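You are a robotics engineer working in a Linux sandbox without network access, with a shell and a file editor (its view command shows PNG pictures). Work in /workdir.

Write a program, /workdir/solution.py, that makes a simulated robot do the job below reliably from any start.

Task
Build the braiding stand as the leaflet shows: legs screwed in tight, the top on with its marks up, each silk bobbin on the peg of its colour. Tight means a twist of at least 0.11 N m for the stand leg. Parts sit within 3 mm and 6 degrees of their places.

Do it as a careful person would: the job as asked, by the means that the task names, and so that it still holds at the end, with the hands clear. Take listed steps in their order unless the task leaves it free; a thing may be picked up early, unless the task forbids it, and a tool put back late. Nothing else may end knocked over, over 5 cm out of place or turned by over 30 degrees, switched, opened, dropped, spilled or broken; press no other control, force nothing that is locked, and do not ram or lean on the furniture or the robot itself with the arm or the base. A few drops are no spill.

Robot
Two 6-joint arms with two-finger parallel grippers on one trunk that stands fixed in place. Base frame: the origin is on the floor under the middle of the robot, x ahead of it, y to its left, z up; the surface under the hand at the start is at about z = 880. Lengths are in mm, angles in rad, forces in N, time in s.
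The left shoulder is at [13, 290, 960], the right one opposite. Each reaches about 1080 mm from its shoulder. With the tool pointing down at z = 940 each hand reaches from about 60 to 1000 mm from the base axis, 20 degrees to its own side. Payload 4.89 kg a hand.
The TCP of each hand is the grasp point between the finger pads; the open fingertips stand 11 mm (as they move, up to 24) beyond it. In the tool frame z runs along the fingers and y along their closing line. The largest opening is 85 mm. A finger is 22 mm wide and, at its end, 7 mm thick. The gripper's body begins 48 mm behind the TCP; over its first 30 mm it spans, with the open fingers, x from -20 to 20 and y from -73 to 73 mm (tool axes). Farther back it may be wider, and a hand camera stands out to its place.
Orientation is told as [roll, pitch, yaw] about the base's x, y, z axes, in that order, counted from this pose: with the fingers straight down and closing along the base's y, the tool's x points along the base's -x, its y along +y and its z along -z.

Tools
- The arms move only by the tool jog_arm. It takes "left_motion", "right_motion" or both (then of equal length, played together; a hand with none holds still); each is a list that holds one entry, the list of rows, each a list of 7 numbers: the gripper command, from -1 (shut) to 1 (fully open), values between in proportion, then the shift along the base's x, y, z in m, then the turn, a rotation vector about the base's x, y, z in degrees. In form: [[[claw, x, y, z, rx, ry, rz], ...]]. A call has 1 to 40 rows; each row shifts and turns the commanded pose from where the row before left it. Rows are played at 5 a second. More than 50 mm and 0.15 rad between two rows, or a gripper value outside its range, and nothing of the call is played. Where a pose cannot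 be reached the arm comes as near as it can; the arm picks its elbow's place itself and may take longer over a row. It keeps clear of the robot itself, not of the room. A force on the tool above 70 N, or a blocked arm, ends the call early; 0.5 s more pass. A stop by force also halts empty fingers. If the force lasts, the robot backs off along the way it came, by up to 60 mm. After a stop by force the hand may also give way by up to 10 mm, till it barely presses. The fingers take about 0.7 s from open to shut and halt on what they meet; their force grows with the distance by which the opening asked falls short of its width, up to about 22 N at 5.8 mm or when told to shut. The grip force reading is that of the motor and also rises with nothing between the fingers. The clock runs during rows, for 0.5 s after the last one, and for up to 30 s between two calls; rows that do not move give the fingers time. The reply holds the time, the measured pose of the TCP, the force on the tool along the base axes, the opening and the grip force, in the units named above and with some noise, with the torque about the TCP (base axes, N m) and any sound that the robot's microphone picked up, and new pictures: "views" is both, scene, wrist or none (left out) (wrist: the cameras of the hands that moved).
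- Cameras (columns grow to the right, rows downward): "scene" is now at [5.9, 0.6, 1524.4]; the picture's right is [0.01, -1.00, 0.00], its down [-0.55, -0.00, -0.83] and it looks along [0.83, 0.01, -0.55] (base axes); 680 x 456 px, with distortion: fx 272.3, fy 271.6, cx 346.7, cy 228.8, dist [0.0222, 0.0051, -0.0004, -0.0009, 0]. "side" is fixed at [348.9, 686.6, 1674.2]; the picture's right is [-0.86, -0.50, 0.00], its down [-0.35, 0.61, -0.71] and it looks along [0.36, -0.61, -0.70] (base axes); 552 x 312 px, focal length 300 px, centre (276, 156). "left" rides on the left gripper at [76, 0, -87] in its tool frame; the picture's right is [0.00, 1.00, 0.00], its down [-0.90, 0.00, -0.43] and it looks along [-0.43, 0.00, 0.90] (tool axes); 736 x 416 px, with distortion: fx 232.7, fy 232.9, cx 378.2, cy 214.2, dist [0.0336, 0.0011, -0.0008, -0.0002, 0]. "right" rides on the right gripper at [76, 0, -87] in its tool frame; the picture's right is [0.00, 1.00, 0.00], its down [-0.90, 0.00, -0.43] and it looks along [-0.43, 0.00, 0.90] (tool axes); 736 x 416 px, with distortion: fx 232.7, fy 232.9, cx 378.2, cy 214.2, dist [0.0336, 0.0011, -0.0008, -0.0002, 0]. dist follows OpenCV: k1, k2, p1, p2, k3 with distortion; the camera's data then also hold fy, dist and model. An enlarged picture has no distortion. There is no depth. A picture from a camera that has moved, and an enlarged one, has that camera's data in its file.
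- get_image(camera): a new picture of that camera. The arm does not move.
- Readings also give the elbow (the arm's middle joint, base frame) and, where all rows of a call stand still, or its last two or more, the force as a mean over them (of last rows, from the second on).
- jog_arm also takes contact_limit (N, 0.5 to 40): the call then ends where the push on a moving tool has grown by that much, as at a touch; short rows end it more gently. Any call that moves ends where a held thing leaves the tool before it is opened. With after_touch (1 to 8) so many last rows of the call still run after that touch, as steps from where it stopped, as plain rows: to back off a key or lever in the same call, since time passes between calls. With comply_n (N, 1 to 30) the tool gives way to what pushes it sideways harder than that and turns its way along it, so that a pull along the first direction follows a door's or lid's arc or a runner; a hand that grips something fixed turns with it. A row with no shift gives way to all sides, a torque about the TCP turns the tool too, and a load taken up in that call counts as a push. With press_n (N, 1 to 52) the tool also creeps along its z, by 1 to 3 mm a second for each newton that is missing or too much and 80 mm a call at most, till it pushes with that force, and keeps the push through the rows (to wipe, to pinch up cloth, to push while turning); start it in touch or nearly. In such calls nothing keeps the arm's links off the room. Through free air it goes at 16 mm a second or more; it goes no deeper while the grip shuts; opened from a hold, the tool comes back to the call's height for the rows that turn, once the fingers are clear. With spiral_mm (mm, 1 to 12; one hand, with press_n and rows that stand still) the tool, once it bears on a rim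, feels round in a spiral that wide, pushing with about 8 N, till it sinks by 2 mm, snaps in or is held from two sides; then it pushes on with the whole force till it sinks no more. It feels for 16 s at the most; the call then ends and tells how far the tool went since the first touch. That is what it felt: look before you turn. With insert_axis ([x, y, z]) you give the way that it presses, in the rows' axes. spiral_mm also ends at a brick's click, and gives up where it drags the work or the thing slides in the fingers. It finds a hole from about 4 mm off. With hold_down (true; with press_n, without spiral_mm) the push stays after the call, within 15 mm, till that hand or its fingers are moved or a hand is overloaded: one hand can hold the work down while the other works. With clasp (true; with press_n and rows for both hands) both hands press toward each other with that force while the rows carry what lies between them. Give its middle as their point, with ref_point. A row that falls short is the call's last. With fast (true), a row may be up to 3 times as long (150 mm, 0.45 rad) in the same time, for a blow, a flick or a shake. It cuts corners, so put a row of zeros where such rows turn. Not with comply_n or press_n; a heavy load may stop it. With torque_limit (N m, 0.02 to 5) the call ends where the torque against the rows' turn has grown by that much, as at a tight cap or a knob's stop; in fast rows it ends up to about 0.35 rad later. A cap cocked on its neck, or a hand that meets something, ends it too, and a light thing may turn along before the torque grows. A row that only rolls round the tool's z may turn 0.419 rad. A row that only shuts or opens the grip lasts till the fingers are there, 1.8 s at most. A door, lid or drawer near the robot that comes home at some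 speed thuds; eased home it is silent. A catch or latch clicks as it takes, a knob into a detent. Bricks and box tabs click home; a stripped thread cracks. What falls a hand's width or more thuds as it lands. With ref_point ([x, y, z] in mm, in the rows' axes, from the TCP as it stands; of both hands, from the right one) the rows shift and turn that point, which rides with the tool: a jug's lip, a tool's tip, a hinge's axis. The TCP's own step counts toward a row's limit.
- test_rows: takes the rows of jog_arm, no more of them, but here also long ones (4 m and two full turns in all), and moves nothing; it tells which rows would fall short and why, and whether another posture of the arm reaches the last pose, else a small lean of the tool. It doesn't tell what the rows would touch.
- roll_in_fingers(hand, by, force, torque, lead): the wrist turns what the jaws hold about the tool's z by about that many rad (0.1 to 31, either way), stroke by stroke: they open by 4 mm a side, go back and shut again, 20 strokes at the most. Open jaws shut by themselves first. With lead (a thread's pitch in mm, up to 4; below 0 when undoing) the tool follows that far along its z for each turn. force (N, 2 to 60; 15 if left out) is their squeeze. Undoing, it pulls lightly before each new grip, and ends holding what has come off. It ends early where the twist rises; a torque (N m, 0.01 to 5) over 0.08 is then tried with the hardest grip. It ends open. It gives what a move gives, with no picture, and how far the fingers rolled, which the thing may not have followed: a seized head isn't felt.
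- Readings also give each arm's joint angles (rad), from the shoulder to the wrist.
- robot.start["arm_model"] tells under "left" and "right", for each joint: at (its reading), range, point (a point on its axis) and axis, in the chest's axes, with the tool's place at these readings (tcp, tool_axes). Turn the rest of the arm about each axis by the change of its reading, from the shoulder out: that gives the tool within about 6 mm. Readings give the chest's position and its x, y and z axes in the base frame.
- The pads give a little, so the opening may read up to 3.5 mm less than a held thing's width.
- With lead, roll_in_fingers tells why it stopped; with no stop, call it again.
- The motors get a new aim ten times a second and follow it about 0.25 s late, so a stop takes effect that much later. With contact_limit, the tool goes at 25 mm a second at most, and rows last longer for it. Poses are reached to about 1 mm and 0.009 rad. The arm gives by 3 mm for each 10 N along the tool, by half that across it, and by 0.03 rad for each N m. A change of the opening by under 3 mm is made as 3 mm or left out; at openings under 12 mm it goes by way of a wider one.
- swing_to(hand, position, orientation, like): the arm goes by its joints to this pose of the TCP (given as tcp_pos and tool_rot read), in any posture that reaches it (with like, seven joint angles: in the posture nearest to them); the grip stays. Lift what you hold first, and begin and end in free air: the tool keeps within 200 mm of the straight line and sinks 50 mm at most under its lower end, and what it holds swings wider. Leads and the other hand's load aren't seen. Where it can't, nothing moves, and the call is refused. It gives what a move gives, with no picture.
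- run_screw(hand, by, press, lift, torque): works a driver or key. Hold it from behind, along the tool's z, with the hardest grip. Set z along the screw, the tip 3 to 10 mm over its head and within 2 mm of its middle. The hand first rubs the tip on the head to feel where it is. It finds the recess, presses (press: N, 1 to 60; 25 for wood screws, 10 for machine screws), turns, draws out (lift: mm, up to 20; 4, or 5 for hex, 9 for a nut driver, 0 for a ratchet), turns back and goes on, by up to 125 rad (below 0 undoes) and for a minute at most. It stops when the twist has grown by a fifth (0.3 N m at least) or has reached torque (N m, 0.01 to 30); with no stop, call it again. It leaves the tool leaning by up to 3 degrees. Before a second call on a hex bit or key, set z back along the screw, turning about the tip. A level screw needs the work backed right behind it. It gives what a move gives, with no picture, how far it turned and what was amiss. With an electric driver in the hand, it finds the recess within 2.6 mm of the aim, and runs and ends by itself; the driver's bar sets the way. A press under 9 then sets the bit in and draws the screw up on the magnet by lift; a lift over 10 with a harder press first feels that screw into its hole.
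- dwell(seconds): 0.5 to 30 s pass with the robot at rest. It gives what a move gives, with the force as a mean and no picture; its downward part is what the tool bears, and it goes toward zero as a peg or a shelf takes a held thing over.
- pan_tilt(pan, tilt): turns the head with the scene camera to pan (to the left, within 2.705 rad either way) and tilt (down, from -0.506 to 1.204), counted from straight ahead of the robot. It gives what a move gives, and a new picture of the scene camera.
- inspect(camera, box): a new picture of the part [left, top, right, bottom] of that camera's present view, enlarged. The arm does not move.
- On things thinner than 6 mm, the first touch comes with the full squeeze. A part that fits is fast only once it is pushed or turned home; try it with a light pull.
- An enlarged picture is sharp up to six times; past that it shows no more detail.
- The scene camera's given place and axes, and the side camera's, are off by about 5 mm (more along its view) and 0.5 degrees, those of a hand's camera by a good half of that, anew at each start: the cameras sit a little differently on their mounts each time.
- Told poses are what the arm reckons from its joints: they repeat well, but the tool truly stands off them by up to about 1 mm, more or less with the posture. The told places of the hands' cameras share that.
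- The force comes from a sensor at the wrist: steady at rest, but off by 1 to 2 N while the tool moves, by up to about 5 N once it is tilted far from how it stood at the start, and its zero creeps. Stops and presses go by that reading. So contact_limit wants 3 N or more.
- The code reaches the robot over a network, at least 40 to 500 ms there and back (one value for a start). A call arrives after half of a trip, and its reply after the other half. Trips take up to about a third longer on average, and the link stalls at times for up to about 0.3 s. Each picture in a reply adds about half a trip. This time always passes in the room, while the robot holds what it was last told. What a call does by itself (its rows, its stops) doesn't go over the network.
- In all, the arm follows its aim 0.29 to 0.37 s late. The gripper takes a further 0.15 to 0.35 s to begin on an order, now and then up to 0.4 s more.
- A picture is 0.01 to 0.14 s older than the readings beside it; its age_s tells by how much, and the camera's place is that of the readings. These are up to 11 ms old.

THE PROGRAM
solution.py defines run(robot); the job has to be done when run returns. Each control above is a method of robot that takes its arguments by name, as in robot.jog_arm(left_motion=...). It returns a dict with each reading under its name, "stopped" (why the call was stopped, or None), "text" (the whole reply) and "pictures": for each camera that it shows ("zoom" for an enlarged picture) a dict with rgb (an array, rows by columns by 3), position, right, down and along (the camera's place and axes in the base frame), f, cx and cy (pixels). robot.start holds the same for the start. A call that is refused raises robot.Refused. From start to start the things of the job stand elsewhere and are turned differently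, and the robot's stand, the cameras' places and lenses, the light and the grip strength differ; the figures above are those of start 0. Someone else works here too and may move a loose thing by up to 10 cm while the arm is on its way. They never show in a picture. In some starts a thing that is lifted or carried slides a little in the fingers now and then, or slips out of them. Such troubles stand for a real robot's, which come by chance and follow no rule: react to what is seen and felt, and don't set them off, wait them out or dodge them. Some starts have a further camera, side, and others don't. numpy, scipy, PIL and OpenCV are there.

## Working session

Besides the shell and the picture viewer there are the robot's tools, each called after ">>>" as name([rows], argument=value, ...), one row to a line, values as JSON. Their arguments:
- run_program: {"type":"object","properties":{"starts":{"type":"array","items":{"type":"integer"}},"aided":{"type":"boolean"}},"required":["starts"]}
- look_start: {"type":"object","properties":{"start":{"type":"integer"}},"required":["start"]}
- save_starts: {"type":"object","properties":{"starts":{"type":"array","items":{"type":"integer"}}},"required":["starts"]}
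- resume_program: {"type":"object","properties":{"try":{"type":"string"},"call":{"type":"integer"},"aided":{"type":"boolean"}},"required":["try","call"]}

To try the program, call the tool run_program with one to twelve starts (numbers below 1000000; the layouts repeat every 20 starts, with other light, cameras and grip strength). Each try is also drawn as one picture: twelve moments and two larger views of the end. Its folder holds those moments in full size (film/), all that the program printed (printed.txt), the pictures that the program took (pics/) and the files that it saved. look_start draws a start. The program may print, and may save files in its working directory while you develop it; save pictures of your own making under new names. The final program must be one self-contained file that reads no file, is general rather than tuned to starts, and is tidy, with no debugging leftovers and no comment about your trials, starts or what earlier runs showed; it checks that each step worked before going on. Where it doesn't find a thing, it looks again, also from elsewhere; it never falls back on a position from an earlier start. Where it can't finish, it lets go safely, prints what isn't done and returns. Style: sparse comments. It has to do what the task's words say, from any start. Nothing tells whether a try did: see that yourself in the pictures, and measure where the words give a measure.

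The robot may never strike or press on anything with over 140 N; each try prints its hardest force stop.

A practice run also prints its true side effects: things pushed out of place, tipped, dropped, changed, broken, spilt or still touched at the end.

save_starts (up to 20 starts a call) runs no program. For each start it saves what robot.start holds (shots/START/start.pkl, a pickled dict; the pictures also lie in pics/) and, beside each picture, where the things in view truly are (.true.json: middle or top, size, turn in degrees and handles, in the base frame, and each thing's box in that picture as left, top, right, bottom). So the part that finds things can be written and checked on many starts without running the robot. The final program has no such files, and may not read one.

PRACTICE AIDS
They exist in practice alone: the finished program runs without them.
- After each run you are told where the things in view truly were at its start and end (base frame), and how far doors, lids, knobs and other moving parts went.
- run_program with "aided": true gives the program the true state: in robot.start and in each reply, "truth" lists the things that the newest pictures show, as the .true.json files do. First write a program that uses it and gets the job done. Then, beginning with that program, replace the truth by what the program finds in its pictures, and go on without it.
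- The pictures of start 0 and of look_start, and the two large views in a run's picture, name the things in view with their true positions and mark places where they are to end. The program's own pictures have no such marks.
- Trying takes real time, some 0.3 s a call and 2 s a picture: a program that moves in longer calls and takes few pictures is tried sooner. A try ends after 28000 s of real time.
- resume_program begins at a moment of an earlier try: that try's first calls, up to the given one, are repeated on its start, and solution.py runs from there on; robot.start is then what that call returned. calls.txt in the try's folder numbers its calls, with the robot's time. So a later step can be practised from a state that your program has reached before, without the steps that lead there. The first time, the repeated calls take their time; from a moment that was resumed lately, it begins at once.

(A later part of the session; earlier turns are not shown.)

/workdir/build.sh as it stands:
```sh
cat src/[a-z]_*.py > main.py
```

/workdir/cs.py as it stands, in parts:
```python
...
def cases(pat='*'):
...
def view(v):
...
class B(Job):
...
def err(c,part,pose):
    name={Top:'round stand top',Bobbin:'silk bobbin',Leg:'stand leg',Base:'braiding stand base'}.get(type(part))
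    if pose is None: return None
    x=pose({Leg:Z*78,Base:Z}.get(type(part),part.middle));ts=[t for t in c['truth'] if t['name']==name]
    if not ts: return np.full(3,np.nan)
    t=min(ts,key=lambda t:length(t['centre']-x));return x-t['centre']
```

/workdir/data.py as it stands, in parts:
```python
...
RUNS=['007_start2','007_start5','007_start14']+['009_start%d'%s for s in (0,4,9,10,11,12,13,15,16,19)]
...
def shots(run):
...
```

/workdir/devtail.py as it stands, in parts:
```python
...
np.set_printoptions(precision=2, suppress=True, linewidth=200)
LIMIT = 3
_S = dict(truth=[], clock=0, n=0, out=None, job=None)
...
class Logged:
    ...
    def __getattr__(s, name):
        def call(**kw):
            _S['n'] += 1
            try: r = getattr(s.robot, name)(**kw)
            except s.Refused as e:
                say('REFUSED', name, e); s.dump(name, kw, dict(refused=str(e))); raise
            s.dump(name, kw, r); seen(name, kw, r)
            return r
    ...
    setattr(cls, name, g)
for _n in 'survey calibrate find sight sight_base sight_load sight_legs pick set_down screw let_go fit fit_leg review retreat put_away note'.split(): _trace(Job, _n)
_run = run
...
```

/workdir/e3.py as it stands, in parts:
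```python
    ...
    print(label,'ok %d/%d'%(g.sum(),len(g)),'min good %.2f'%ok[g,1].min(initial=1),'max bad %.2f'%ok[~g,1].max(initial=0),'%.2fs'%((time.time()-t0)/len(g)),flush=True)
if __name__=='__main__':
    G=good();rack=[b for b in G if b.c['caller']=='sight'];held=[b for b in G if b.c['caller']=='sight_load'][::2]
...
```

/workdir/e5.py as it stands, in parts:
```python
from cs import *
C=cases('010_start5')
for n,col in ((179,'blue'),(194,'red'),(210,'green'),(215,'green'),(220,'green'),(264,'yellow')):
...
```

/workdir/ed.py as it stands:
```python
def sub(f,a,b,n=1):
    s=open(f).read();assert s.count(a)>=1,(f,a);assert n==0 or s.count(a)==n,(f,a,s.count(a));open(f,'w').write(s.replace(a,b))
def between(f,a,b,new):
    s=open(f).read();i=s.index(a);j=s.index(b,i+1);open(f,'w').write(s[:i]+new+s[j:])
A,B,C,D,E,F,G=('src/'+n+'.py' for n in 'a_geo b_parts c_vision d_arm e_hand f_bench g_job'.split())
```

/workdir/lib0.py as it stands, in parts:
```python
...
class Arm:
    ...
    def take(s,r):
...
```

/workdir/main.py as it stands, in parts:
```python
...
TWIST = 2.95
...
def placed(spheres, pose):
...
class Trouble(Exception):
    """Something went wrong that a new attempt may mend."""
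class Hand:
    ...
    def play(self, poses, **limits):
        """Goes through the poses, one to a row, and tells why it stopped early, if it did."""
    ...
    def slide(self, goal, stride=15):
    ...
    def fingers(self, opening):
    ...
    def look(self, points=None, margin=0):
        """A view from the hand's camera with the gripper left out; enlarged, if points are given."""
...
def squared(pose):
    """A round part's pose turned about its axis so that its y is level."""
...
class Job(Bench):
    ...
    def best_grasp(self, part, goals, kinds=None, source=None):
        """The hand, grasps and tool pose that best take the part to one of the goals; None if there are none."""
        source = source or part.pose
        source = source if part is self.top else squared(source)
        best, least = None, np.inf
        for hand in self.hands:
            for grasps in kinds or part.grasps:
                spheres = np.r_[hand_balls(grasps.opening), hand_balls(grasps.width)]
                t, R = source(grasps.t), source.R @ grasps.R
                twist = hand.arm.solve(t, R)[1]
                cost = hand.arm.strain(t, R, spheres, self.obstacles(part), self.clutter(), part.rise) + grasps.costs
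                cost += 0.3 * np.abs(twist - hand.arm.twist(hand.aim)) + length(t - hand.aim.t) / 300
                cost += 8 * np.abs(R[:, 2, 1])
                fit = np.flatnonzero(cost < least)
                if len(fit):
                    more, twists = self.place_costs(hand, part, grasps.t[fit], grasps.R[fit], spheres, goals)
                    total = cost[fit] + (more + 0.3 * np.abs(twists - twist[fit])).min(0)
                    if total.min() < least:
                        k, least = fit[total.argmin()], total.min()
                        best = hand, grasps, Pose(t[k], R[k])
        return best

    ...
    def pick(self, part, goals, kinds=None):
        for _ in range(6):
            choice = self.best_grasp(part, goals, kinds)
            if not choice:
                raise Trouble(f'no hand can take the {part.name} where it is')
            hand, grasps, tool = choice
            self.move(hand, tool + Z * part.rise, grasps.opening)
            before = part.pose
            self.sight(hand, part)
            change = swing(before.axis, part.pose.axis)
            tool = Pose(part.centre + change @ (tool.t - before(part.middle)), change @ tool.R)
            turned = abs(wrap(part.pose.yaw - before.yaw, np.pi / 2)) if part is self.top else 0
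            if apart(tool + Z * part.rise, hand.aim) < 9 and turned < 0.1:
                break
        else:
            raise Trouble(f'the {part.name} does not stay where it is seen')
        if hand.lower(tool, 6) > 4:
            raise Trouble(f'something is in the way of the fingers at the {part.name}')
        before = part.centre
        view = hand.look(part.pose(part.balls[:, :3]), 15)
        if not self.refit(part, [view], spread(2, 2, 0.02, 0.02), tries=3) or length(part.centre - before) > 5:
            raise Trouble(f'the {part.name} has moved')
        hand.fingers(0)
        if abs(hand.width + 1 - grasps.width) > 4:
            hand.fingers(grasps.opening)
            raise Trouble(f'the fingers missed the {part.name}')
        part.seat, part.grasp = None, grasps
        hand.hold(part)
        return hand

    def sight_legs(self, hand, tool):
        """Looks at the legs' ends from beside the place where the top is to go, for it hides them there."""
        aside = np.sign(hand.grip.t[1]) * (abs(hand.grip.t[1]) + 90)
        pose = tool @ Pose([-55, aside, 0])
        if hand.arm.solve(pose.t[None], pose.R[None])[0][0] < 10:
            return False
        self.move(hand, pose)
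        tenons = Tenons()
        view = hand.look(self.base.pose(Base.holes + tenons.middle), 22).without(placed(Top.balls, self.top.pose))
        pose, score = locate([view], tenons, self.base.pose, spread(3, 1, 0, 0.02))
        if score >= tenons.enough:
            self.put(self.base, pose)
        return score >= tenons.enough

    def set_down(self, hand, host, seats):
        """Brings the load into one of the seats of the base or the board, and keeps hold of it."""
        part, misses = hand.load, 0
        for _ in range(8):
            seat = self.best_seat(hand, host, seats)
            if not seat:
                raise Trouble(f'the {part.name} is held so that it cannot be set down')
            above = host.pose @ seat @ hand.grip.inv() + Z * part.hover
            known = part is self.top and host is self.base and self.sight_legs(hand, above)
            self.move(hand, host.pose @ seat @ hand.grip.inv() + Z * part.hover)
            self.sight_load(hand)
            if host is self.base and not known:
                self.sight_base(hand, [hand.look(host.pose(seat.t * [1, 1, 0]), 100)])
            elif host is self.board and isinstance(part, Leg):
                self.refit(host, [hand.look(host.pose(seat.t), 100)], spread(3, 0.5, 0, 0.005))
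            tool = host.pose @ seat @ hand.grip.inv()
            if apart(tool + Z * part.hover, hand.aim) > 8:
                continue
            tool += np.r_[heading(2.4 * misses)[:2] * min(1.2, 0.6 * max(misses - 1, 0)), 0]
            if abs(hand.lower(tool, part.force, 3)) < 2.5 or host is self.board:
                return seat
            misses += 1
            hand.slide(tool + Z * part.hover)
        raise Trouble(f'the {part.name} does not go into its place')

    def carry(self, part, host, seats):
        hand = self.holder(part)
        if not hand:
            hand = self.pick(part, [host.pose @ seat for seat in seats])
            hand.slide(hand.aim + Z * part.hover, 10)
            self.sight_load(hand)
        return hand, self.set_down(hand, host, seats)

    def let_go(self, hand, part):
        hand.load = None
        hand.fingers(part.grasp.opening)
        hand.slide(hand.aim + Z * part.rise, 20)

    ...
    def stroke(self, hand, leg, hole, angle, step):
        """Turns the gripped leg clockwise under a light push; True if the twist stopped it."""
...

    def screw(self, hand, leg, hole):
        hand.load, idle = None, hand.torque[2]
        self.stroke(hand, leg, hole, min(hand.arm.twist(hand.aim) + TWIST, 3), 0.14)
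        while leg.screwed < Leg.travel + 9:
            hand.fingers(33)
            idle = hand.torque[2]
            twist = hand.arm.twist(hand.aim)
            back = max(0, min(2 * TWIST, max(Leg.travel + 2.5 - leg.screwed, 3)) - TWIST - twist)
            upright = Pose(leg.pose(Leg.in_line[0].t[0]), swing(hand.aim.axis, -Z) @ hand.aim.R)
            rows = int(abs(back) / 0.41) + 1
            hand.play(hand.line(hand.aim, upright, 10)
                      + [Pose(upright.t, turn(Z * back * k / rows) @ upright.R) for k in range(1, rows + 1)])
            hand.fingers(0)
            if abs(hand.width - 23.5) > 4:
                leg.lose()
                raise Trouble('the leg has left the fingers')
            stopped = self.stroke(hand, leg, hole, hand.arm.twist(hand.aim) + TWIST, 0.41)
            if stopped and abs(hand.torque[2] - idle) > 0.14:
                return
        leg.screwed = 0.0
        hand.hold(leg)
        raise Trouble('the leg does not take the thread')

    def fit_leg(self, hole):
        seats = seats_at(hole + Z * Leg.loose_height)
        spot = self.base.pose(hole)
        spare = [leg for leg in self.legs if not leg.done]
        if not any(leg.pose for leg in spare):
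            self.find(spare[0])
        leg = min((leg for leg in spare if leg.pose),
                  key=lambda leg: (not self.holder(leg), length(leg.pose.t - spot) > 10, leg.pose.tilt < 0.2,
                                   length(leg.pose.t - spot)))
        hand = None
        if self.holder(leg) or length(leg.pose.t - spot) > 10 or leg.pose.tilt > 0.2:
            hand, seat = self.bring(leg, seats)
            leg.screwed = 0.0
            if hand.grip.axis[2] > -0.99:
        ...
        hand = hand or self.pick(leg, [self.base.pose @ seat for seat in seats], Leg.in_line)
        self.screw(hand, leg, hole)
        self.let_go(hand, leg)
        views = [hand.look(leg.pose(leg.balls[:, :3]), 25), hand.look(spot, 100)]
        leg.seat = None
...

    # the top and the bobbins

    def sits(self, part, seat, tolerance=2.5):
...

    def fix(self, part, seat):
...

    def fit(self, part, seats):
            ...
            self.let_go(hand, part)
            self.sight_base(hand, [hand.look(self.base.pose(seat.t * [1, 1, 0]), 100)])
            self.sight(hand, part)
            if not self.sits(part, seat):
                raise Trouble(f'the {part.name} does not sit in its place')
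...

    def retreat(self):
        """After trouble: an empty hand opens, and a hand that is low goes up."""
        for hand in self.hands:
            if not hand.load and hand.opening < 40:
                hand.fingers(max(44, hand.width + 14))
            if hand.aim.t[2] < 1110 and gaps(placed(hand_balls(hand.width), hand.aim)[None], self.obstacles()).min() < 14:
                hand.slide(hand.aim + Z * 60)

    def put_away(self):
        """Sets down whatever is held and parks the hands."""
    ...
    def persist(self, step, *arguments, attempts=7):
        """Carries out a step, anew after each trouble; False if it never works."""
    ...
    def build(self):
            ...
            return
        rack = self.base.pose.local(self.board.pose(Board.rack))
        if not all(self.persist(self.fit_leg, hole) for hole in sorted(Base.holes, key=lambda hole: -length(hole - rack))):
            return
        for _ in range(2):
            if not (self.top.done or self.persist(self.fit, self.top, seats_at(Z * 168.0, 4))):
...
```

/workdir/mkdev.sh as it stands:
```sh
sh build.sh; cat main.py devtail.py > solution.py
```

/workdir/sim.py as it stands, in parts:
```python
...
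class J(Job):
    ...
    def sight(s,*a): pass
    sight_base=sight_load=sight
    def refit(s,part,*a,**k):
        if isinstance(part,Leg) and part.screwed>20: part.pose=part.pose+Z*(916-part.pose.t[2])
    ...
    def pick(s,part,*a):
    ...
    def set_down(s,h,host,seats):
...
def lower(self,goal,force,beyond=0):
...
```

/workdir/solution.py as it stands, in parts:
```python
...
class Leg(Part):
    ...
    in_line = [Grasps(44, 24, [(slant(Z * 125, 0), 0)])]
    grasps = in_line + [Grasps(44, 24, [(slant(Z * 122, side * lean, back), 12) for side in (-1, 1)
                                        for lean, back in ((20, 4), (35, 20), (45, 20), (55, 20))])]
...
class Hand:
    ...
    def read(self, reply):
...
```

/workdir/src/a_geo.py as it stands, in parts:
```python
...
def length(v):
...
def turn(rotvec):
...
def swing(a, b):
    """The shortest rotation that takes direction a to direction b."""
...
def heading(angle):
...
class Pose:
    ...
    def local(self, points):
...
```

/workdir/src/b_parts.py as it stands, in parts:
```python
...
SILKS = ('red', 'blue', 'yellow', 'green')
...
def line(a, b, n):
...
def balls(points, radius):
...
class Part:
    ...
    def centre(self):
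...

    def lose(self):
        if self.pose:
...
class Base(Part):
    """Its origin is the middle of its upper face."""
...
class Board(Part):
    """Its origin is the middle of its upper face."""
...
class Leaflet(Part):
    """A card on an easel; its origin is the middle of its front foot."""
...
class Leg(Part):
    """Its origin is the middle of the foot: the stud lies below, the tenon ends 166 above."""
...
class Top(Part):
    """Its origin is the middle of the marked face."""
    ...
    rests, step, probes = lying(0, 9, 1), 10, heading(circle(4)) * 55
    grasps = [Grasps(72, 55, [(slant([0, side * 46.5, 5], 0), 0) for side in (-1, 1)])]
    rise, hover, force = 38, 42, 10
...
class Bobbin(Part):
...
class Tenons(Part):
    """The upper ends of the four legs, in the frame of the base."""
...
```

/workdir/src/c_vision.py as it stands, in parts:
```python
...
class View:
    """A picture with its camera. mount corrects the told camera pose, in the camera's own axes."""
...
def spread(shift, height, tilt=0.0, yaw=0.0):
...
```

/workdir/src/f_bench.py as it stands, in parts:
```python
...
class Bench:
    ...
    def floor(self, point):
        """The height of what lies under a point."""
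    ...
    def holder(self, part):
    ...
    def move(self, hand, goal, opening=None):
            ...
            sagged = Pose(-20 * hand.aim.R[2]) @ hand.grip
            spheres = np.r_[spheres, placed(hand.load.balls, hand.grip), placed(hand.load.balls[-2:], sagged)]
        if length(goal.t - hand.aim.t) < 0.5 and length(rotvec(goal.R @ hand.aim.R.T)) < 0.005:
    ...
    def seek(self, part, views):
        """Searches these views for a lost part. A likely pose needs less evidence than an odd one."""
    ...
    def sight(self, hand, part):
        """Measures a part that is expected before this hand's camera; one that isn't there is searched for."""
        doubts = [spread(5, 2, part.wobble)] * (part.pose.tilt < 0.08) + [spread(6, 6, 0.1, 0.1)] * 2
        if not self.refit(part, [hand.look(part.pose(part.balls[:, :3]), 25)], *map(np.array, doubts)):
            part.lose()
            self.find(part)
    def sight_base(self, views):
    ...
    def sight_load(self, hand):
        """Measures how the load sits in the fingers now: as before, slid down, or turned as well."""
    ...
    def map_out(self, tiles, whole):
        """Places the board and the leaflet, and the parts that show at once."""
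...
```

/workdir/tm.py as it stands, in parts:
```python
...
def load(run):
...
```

```bash
cd /workdir; python3 - <<'EOF'
from ed import *
sub(B,'side * 46.5, 5]','side * 46.5, 5.5]')
sub(F,'placed(hand.load.balls[-2:], sagged)','placed(hand.load.balls, sagged)')
sub(F,'''        doubts = [spread(5, 2, part.wobble)] * (part.pose.tilt < 0.08) + [spread(6, 6, 0.1, 0.1)] * 2
        if not self.refit(part, [hand.look(part.pose(part.balls[:, :3]), 25)], *map(np.array, doubts)):
''','''        doubts = [spread(5, 2, part.wobble)] * (part.pose.tilt < 0.08) + [spread(6, 6, 0.1, 0.1)] * 2
        if not self.refit(part, [hand.look(part.pose(part.balls[:, :3]), 25)], *doubts):
''')
sub(F,'[spread(5, 2, part.wobble)] * (part.pose.tilt < 0.08)','[spread(5, 2, part.wobble)] * int(part.pose.tilt < 0.08)')
sub(B,'''    def lose(self):''','''    def bottom(self, pose):
        """The height of a round part's lowest point in this pose."""
        centre, (radius, half) = self.solids[0]
        return pose(centre)[2] - half * abs(np.cos(pose.tilt)) - radius * np.sin(pose.tilt)

    def lose(self):''')
sub(G,'''        source = source or part.pose
        source = source if part is self.top else squared(source)
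''','''        source = source or part.pose
        source += Z * np.clip(self.floor(source(part.middle)) - part.bottom(source), 0, 2)
        source = source if part is self.top else squared(source)
''')
sub(G,'spread(2, 2, 0.02, 0.02), tries=3) or','spread(2, 2, 0.02, 0.02), enough=0.55) or')
sub(G,'''        part.seat, part.grasp = None, grasps
''','''        part.seat, part.grasp, part.taken_from = None, grasps, part.pose
''')
sub(G,'''        tenons = Tenons()
''','''        tenons = Tenons()
''')
sub(G,'score >= tenons.enough','score > 0.62',2)
sub(G,'self.sight_base(hand, [hand.look(host.pose(seat.t * [1, 1, 0]), 100)])','self.sight_base([hand.look(host.pose(seat.t * [1, 1, 0]), 100)])')
sub(G,'''            tool += np.r_[heading(2.4 * misses)[:2] * min(1.2, 0.6 * max(misses - 1, 0)), 0]
''','''            tool += heading(tool.yaw + 2.4 * (misses - 1)) * 0.55 * misses ** 0.5
''')
between(G,'    def carry(','    def let_go(','''    def take(self, part, goals):
        """Picks the part up and lifts it clear; one that slides far at once is put back and taken anew."""
        for attempt in range(3):
            hand = self.pick(part, goals)
            hand.slide(hand.aim + Z * part.hover, 10)
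            self.sight_load(hand)
            risen = part.centre[2] - part.taken_from(part.middle)[2]
            if risen > part.hover - 10:
                break
            if attempt == 2 or hand.lower(hand.aim + -Z * risen, part.force) > 2.5:
                hand.slide(hand.aim + Z * (part.hover + part.taken_from(part.middle)[2] - part.centre[2]), 10)
                break
            self.let_go(hand, part)
        return hand

    def carry(self, part, host, seats):
        hand = self.holder(part) or self.take(part, [host.pose @ seat for seat in seats])
        return hand, self.set_down(hand, host, seats)

''')
between(G,'    def screw(','    def fit_leg(','''    def screw(self, hand, leg, hole):
        """Turns the leg in, stroke by stroke; True once it is tight."""
        hand.load, stops = None, 0
        self.stroke(hand, leg, hole, min(hand.arm.twist(hand.aim) + TWIST, 3), 0.14)
        for _ in range(12):
            hand.fingers(33)
            idle = hand.torque[2]
            twist = hand.arm.twist(hand.aim)
            back = max(0, min(2 * TWIST, max(Leg.travel + 2.5 - leg.screwed, 3)) - TWIST - twist)
            upright = Pose(leg.pose(Leg.in_line[0].t[0]), swing(hand.aim.axis, -Z) @ hand.aim.R)
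            rows = int(abs(back) / 0.41) + 1
            hand.play(hand.line(hand.aim, upright, 10)
                      + [Pose(upright.t, turn(Z * back * k / rows) @ upright.R) for k in range(1, rows + 1)])
            hand.fingers(0)
            if abs(hand.width - 23.5) > 4:
                leg.lose()
                raise Trouble('the leg has left the fingers')
            stops = stops + 1 if self.stroke(hand, leg, hole, hand.arm.twist(hand.aim) + TWIST, 0.41) else 0
            if stops > 1 or abs(hand.torque[2] - idle) > 0.145:
                return True
            if leg.screwed > Leg.travel + 8:
                break
        return False

''')
between(G,'        self.screw(hand, leg, hole)\n','    # the top and the bobbins','''        tight = self.screw(hand, leg, hole)
        self.let_go(hand, leg)
        views = [hand.look(leg.pose(leg.balls[:, :3]), 25), hand.look(spot, 100)]
        self.sight_base(views[1:])
        leg.seat = None
        if not self.refit(leg, views, spread(2, 3, 0.01), spread(6, 6, 0.1, 0.1)):
            leg.lose()
            raise Trouble('the leg is not seen in its hole')
        if not (tight and self.sits(leg, Pose(hole), 4 if abs(leg.screwed - Leg.travel) < 2 else 2.5)):
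            leg.screwed = np.clip((Leg.loose_height - self.base.pose.local(leg.pose.t)[2]) / Leg.lead, 0, Leg.travel)
            raise Trouble('the leg is not screwed down')
        self.fix(leg, Pose(hole))

''')
sub(G,'''            self.sight_base(hand, [hand.look(self.base.pose(seat.t * [1, 1, 0]), 100)])
            self.sight(hand, part)
''','''            self.sight(hand, part)
''')
between(G,'    def retreat(','    def put_away(','''    def retreat(self):
        """After trouble: an empty hand opens, and a hand that is low goes up."""
        for hand in self.hands:
            if not hand.load and hand.opening < 40:
                hand.fingers(max(44, hand.width + 14))
            if hand.aim.t[2] < 1110:
                hand.slide(hand.aim + Z * 50)

''')
sub('sim.py','''    sight_base=sight_load=sight
''','''    sight_base=sight_load=sight
''')
EOF
sh build.sh; (python3 sim.py 0 1 2 3 4 5 6 7 8 9 > v/s1.txt 2>&1 & python3 sim.py 10 11 12 13 14 15 16 17 18 19 > v/s2.txt 2>&1; wait); cat v/s1.txt v/s2.txt
```

```text
0 Lr0/44>0 Lr0/44>0 Lr0/44>0 Lr0/44>0 Tl0/72>0 Yr22/54>21 Gl21/54>22 Bl21/54>21 Rr21/54>21  1299 7s
1 Lr0/44>0 Lr0/44>0 Lr0/44>0 Lr0/44>0 Tl0/72>0 Bl22/54>22 Yl21/54>22 Rl21/54>22 Gl21/54>21  1236 6s
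2 Lr0/44>0 Lr34/44>34 Ll0/44Lr0/44>0 Lr0/44>0 Tl0/72>0 Yl21/54>21 Gl21/54>21 Bl21/54>21 Rl0/54>board Rl35/54>54  1326 5s
3 Lr0/44>0 Lr0/44>0 Lr0/44>0 Lr0/44>0 Tl0/72>0 Gl21/54>21 Yr21/54>21 Rl21/54>21 Bl21/54>21  1278 5s
4 Lr0/44>0 Lr0/44>0 Lr0/44>0 Lr0/44>0 Tl0/72>0 Yr22/54>21 Rr21/54>21 Gl21/54>21 Bl55/54>55  1279 6s
5 Lr0/44>0 Lr0/44>0 Lr0/44>0 Lr0/44>0 Tl0/72>0 Br21/54>21 Gr21/54>21 Rl21/54>21 Yr21/54>21  1302 6s
6 Lr0/44>0 Lr34/44>34 Ll0/44Lr0/44>0 Lr0/44>0 Tl0/72>0 Yl21/54>21 Bl21/54>22 Gl21/54>21 Rl21/54>21  1326 7s
7 Lr0/44>0 Lr0/44>0 Lr0/44>0 Lr0/44>0 Tl0/72>0 Yr22/54>21 Gl21/54>21 Bl22/54>21 Rl22/54>21  1308 5s
8 Lr0/44>0 Lr0/44>0 Lr0/44>0 Lr0/44>0 Tl0/72>0 Gl22/54>21 Bl21/54>21 Yl21/54>21 Rl21/54>21  1251 5s
9 Lr0/44>0 Lr0/44>0 Lr0/44>0 Lr0/44>0 Tl0/72>0 Gr21/54>21 Yr22/54>21 Br21/54>22 Rl21/54>21  1277 7s
10 Lr0/44>0 Lr0/44>0 Lr0/44>0 Lr0/44>0 Tl0/72>0 Yl22/54>21 Gr21/54>21 Bl21/54>21 Rl21/54>21  1256 5s
11 Lr0/44>0 Lr0/44>0 Lr0/44>0 Lr0/44>0 Tl0/72>0 Bl22/54>21 Gr21/54>21 Rr21/54>21 Yr21/54>21  1262 6s
12 Lr0/44>0 Lr0/44>0 Lr0/44>0 Lr0/44>0 Tl0/72>0 Br21/54>21 Rr21/54>21 Yr21/54>21 Gr21/54>21  1265 9s
13 Lr0/44>0 Lr0/44>0 Lr0/44>0 Lr0/44>0 Tl0/72>0 Gr22/54>21 Yr21/54>22 Rl22/54>21 Bl21/54>21  1242 5s
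14 Lr0/44>0 Lr0/44>0 Lr0/44>0 Lr0/44>0 Tl0/72>0 Rr21/54>21 Yr21/54>21 Bl21/54>21 Gr21/54>21  1292 7s
15 Lr0/44>0 Lr0/44>0 Lr0/44>0 Lr0/44>0 Tl0/72>0 Rr21/54>21 Br21/54>21 Yl21/54>21 Gr21/54>21  1334 9s
16 Lr0/44>0 Lr0/44>0 Lr0/44>0 Lr0/44>0 Tl0/72>0 Rl21/54>22 Bl33/54>32 Gl21/54>21 Yl0/54>board Yl34/54>55  1339 9s
17 Lr0/44>0 Lr0/44>0 Lr0/44>0 Lr0/44>0 Tl0/72>0 Rl21/54>21 Yr21/54>22 Gr22/54>21 Bl21/54>21  1267 6s
18 Lr0/44>0 Lr0/44>0 Lr0/44>0 Lr0/44>0 Tl0/72>0 Bl22/54>21 Yr21/54>21 Gr21/54>21 Rr21/54>21  1262 5s
19 Lr0/44>0 Lr0/44>0 Lr0/44>0 Lr0/44>0 Tl0/72>0 Gr21/54>21 Rl21/54>21 Bl44/54>44 Yl14/54>board Yl57/54>32  1344 9s
```

```bash
cd /workdir; cat > e6.py <<'EOF'
# survey regression: map_out on the scene pictures of older runs
from cs import *
import data,time
class J(Job):
    def __init__(s):
        s.hands=[];s.base,s.board,s.leaflet,s.top=Base(),Board(),Leaflet(),Top();s.legs=[Leg() for _ in range(4)];s.bobbins=[Bobbin(k) for k in SILKS];s.loose=[*s.legs,s.top,*s.bobbins]
def go(run,whole,tiles,truth):
    t0=time.time();j=J();c=dict(truth=truth)
    l=max([t for t in truth if t['name']=='stand leg'],key=lambda x:x['centre'][1])['centre'];B=np.array([l[0]-168,l[1]+190,916.])
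    ok=j.seek(j.base,whole);j.refit(j.base,tiles,spread(5,2,0,.05));j.map_out(tiles,whole);j.map_out(tiles,whole);d=j.base.pose.t-B
    f=lambda v:str(np.round(v).astype(int)).replace(' ',',').replace(',,',',').replace('[,','[')
    print(run,'base',f(d),'board',f(j.board.pose.t-B-d-[68,0,-24]),'%.1f'%np.degrees(j.board.pose.yaw),'rack',f(j.legs[0].pose.t-B-d-[168,-190,-6]),'leaflet',f(j.leaflet.pose.t-B-d-[232,-143,-36]),*[f(err(c,p,p.pose)-d)+'%d'%np.degrees(p.pose.tilt) if p.pose else 'LOST' for p in (j.top,*j.bobbins)],'%.0fs'%(time.time()-t0),flush=True)
if __name__=='__main__':
  k=int(sys.argv[1])
  for run in data.RUNS[k::2]:
    sh=data.shots(run);go(run,[View(sh[0].pic,np.zeros(6))],[View(s.pic,np.zeros(6)) for s in sh[1:4]],sh[0].truth)
  for run in ['010_start0','010_start2','010_start5','010_start12'][k::2]:
    C=cases(run);a=next(c for c in C if c['kind']=='seek' and c['name']=='base');b=next(c for c in C if c['caller']=='survey' and c['kind']=='refit')
    go(run,[view(v) for v in a['views']],[view(v) for v in b['views']],a['truth'])
EOF
(python3 e6.py 0 > v/s1.txt 2>&1 & python3 e6.py 1 > v/s2.txt 2>&1; wait); cat v/s1.txt v/s2.txt
```

```text
007_start2 base [4,0,-1] board [0,3,0] 0.3 rack [1,4,0] leaflet [-1,0,1] [1,1,-2]0 [-1,0,2]0 [0,0,1]0 [-1,0,1]0 [-2,0,1]89 9s
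007_start14 base [15,5,-2] board [2,0,0] 0.5 rack [3,1,0] leaflet [2,9,0] [-1,1,-1]0 [2,1,0]0 [1,2,1]0 [0,1,1]0 [0,2,1]0 10s
009_start4 base [8,0,7] board [1,2,0] -0.5 rack [-1,1,0] leaflet [13,11,1] [1,-1,2]0 [0,-1,0]0 [-1,0,0]0 [-1,-1,2]0 [1,-1,0]0 11s
009_start10 base [6,-4,-5] board [0,-1,0] 0.2 rack [1,0,0] leaflet [-1,0,0] [2,1,-2]0 [0,0,1]0 [0,0,1]0 [-1,0,1]0 [0,0,0]0 11s
009_start12 base [4,2,0] board [1,2,0] -0.4 rack [-1,1,0] leaflet [6,0,0] [1,0,1]0 [0,-1,0]0 [-1,0,0]0 [-2,0,0]0 [0,0,0]0 10s
009_start15 base [11,0,0] board [1,0,0] -0.3 rack [0,-1,0] leaflet [7,0,0] [1,0,1]0 [-1,0,0]0 [1,-1,0]0 [-1,0,1]0 [1,0,0]0 11s
009_start19 base [0,2,4] board [0,4,0] 0.4 rack [2,5,0] leaflet [-1,1,0] [0,1,-1]0 [0,1,0]89 [1,0,1]0 [0,0,1]0 [-1,0,0]0 11s
010_start0 base [7,-4,-5] board [-1,0,0] 0.1 rack [-1,0,0] leaflet [2,1,0] [2,1,-2]0 [-1,0,0]0 [-1,0,1]0 [-2,0,0]0 [0,0,0]0 12s
010_start5 base [4,0,0] board [0,0,0] -0.1 rack [-1,-1,0] leaflet [-2,0,0] [1,0,0]0 [0,0,0]0 [-1,0,0]0 [-1,0,1]0 [0,0,0]0 11s
007_start5 base [4,-1,0] board [0,0,0] -0.1 rack [-1,0,0] leaflet [6,1,0] [1,0,0]0 [-1,0,1]0 [-1,0,1]0 [-2,0,1]0 [-1,0,1]0 9s
009_start0 base [6,-4,-3] board [-1,1,0] 0.0 rack [-1,1,0] leaflet [-3,0,0] [2,1,-2]0 [-1,0,0]0 [-1,0,0]0 [-2,0,0]0 [0,0,-1]0 10s
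009_start9 base [0,-11,,5] board [2,-5,0] 1.0 rack [5,-4,0] leaflet [11,2,0] [1,1,-5]0 [1,0,2]0 [2,0,3]0 [0,0,1]0 [0,1,-1]0 12s
009_start11 base [-3,8,6] board [-1,3,0] -0.6 rack [-3,2,0] leaflet [-2,2,0] [1,0,2]0 [-1,0,-1]0 [-1,0,-1]0 [-3,1,-1]0 [0,0,0]0 11s
009_start13 base [2,6,10] board [1,1,0] -0.2 rack [0,0,0] leaflet [7,2,0] [0,0,1]0 [0,0,0]0 [0,0,0]0 [0,0,1]0 [1,0,0]0 11s
009_start16 base [4,8,4] board [1,0,0] 0.6 rack [3,1,0] leaflet [10,-5,0] [-3,1,0]0 [3,1,0]0 [2,0,0]0 [0,2,1]0 [1,3,0]89 11s
010_start2 base [4,0,-1] board [0,-1,0] 0.4 rack [1,0,0] leaflet [-1,1,1] [2,1,-3]0 [0,0,1]0 [0,0,2]0 [0,0,1]0 [-2,0,1]90 11s
010_start12 base [3,2,0] board [1,2,0] -0.4 rack [-1,1,0] leaflet [6,0,0] [1,0,1]0 [-1,0,0]0 [-1,0,0]0 [-2,0,0]0 [0,0,0]0 11s
```

```bash
cd /workdir; cat > e7.py <<'EOF'
# runs the present sight / sight_load on recorded cases
from cs import *
import time
scores=[]
_l=M.locate
def loc(*a,**k):
    r=_l(*a,**k);scores.append('%.2f'%r[1]);return r
M.locate=loc
class H:
    def __init__(s,b): s.pose=b.hand;s.views=list(b.views);s.load=None
    def look(s,*a): return s.views.pop(0) if len(s.views)>1 else s.views[0]
def run(c):
    b=B(c);h=H(b);h.load=b.part;scores.clear();prior=err(c,b.part,b.part.pose);b.find=lambda p:None
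    try:
        if c['caller']=='sight': b.sight(h,b.part)
        elif c['caller']=='sight_load': b.sight_load(h)
        elif c['caller']=='sight_base': b.sight_base(b.views)
        elif c['caller']=='pick': b.refit(b.part,b.views,spread(2,2,.02,.02),enough=.55) or b.part.lose()
        else: return
    except Trouble: b.part.lose()
    e=err(c,b.part,b.part.pose)
    if e is None or length(e)>2.2 or length(prior)>3.5 or max(scores)<'0.69' or '-v' in sys.argv: print(c['run'][4:],c['n'],c['caller'],c['name'],'prior',prior,'res',e,*scores,flush=True)
if __name__=='__main__':
    for c in cases(sys.argv[1]):
        if c['kind']=='refit': run(c)
EOF
(python3 e7.py '010_start[05]' > v/s1.txt 2>&1 & python3 e7.py '010_start*2' > v/s2.txt 2>&1; wait); cat v/s1.txt v/s2.txt
```

```text
start5 91 sight_load leg prior [-1.4 -0.5 13. ] res [0.3 0.1 0.6] 0.52 0.68 0.68
start5 93 sight_load leg prior [-1.5 -1.1 10.3] res [-0.3 -0.4  0.7] 0.71 0.90
start5 163 sight_load top prior [0.3 0.5 4.1] res [0.2 0.4 0.5] 0.84
start5 193 sight_load red bobbin prior [-0.6  1.1  1.7] res [-0.6  1.2  1.8] 0.88
start12 27 sight_load leg prior [-0.1 -0.2 29.6] res [ 0.3 -0.7 -0.6] 0.48 0.70 0.70
start12 29 sight_load leg prior [-7.  -1.8 25.6] res [-1.1 -0.6 -1.4] 0.51 0.76 0.75
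start12 30 sight_load leg prior [-7.1 -1.7 25.7] res [-0.  -0.1 -1. ] 0.50 0.74 0.85
start12 95 sight_load leg prior [ 1.  -0.7 -1.3] res [ 0.1 -1.4 -2.2] 0.72 0.69 0.58
start2 22 sight leg prior [-0.4  4.4  0.7] res [ 0.8 -0.5  0.6] 0.76 0.75 0.75
start2 24 sight leg prior [ 1.4 -1.1 10.4] res [ 0.4 -0.2  1.3] 0.74 0.74 0.74
start2 26 pick leg prior [ 0.6 -0.4 10.9] res [-0.2  0.3  9.6] 0.61
start2 29 sight leg prior [-3.4  2.5 10.1] res [0.2 0.1 1.7] 0.73 0.74 0.74
start2 63 sight leg prior [-0.5  4.4  0.7] res [0.4 0.4 1. ] 0.79 0.79 0.79
start2 65 pick leg prior [-5.4  4.8 -1.1] res [0.2 0.3 1. ] 0.74
start2 68 sight_load leg prior [-4.3  3.8 -1. ] res [ 0.4 -0.5  0.1] 0.72 0.56 0.66
start2 70 sight_load leg prior [1.2 0.2 3.1] res [2.6 0.2 0.5] 0.65 0.73 0.69
start2 75 sight_load leg prior [0.1 1.  0.7] res [2.5 0.8 0.4] 0.70 0.70 0.77
start2 82 sight leg prior [2.5 0.7 1. ] res [ 1.3  0.5 -1.7] 0.88
start2 109 sight leg prior [-0.6  4.4  0.7] res [0.7 0.6 0.3] 0.70 0.70 0.70
start2 109 sight leg prior [-0.6  4.4  0.7] res [0.7 0.6 0.3] 0.70 0.70 0.70
start2 111 sight leg prior [-0.8 -1.2  8.5] res [0.6 0.4 0.9] 0.70 0.70 0.70
start2 145 sight leg prior [-0.8  4.4  0.7] res [ 0.7 -0.3  0.7] 0.78 0.78 0.78
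start2 147 pick leg prior [ 0.4  0.1 -6.7] res [ 0.7 -0.   0.6] 0.75
start2 150 sight_load leg prior [ 0.1  0.2 -5.9] res [ 0.2 -0.2  0.6] 0.67 0.71 0.67
```

```bash
cd /workdir; python3 - <<'EOF'
from ed import *
between(G,'''        rack = self.base.pose.local(''','''        for _ in range(2):''','''        holes = sorted(Base.holes, key=lambda hole: -self.base.pose(hole) @ (X + 2 * Y))
        if not all(self.persist(self.fit_leg, hole) for hole in holes):
            return
''')
sub('devtail.py','LIMIT = 3','LIMIT = 5')
sub('devtail.py',"            _S['n'] += 1\n","            _S['n'] += 1\n            if _S['clock'] > 820: raise RuntimeError('too long')\n")
sub('devtail.py','sight_legs pick set_down','sight_legs take pick set_down')
EOF
sh mkdev.sh; (python3 sim.py 0 1 2 3 4 5 6 7 8 9 > v/s1.txt 2>&1 & python3 sim.py 10 11 12 13 14 15 16 17 18 19 > v/s2.txt 2>&1; wait); cat v/s1.txt v/s2.txt; python3 -m pyflakes main.py
```

```text
0 Lr0/44>0 Lr0/44>0 Lr0/44>0 Lr0/44>0 Tl0/72>0 Yr21/54>21 Gl21/54>22 Bl21/54>21 Rr21/54>21  1303 7s
1 Lr0/44>0 Lr0/44>0 Lr0/44>0 Lr0/44>0 Tl0/72>0 Bl22/54>22 Yl21/54>22 Rl21/54>22 Gl21/54>21  1237 6s
2 Ll55/44>55 Ll0/44Lr0/44>0 Lr0/44>0 Lr0/44>0 Tl0/72>0 Yl22/54>21 Gl21/54>21 Bl21/54>21 Rl0/54>board Rl35/54>54  1320 4s
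3 Lr0/44>0 Lr0/44>0 Lr0/44>0 Lr0/44>0 Tl0/72>0 Gl21/54>21 Yr21/54>21 Rl21/54>21 Bl21/54>21  1281 5s
4 Lr0/44>0 Lr0/44>0 Lr0/44>0 Lr0/44>0 Tl0/72>0 Yr22/54>21 Rr22/54>21 Gl21/54>21 Bl55/54>55  1276 5s
5 Lr0/44>0 Lr0/44>0 Lr0/44>0 Lr0/44>0 Tl0/72>0 Br21/54>21 Gr21/54>21 Rl21/54>21 Yr22/54>21  1292 5s
6 Ll55/44>55 Ll0/44Lr0/44>0 Lr0/44>0 Lr0/44>0 Tl0/72>0 Yl21/54>21 Bl21/54>21 Gl21/54>21 Rl21/54>21  1303 7s
7 Lr0/44>0 Lr0/44>0 Lr0/44>0 Lr0/44>0 Tl0/72>0 Yr22/54>21 Gl21/54>21 Bl21/54>21 Rl21/54>21  1295 5s
8 Lr0/44>0 Lr0/44>0 Lr0/44>0 Lr0/44>0 Tl0/72>0 Gl22/54>21 Bl21/54>21 Yl21/54>21 Rl21/54>21  1240 5s
9 Lr0/44>0 Lr0/44>0 Lr0/44>0 Lr0/44>0 Tl0/72>0 Gr21/54>22 Yr22/54>21 Br21/54>21 Rl21/54>21  1284 6s
10 Lr0/44>0 Lr0/44>0 Lr0/44>0 Lr0/44>0 Tl0/72>0 Yl22/54>21 Gr22/54>21 Bl21/54>21 Rl21/54>21  1258 5s
11 Lr0/44>0 Lr0/44>0 Lr0/44>0 Lr0/44>0 Tl0/72>0 Bl22/54>21 Gr21/54>21 Rr21/54>21 Yr21/54>21  1274 6s
12 Lr0/44>0 Lr0/44>0 Lr0/44>0 Lr0/44>0 Tl0/72>0 Br22/54>22 Rr21/54>21 Yr21/54>21 Gr21/54>21  1262 9s
13 Lr0/44>0 Lr0/44>0 Lr0/44>0 Lr0/44>0 Tl0/72>0 Gr21/54>21 Yr21/54>21 Rl22/54>21 Bl21/54>21  1229 4s
14 Lr0/44>0 Lr0/44>0 Lr0/44>0 Lr0/44>0 Tl0/72>0 Rr21/54>21 Yr21/54>21 Bl21/54>21 Gr21/54>21  1288 6s
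15 Lr0/44>0 Lr0/44>0 Lr0/44>0 Lr0/44>0 Tl0/72>0 Rr21/54>21 Br21/54>21 Yl21/54>21 Gr21/54>21  1329 9s
16 Lr0/44>0 Lr0/44>0 Lr0/44>0 Lr0/44>0 Tl0/72>0 Rl21/54>22 Bl33/54>32 Gl21/54>21 Yl0/54>board Yl34/54>55  1327 10s
17 Ll0/44>0 Lr0/44>0 Lr0/44>0 Lr0/44>0 Tl0/72>0 Rl21/54>21 Yr21/54>21 Gr21/54>22 Bl21/54>22  1280 5s
18 Lr0/44>0 Lr0/44>0 Lr0/44>0 Lr0/44>0 Tl0/72>0 Bl22/54>21 Yr21/54>21 Gr21/54>21 Rr21/54>21  1254 5s
19 Lr0/44>0 Lr0/44>0 Lr0/44>0 Lr0/44>0 Tl0/72>0 Gr22/54>21 Rl21/54>21 Bl45/54>44 Yl14/54>board Yl57/54>32  1344 8s
python3.13: No module named pyflakes
```

```bash
cd /workdir; python3 - <<'EOF'
from ed import *
sub(B,'side * lean, back), 12) for side','side * lean, back), 8 + lean ** 2 / 200) for side')
EOF
sh mkdev.sh; python3 sim.py 2 6 17; python3 -c "import ast;ast.parse(open('/workdir/solution.py').read())"
```

```text
2 Ll20/44>20 Ll0/44Lr0/44>0 Lr0/44>0 Lr0/44>0 Tl0/72>0 Yl22/54>21 Gl21/54>21 Bl21/54>21 Rl0/54>board Rl35/54>54  1314 4s
6 Ll20/44>20 Ll0/44Lr0/44>0 Lr0/44>0 Lr0/44>0 Tl0/72>0 Yl21/54>22 Bl21/54>21 Gl21/54>21 Rl21/54>21  1295 7s
17 Ll0/44>0 Lr0/44>0 Lr0/44>0 Lr0/44>0 Tl0/72>0 Rl21/54>21 Yr21/54>21 Gr21/54>22 Bl21/54>21  1279 6s
```

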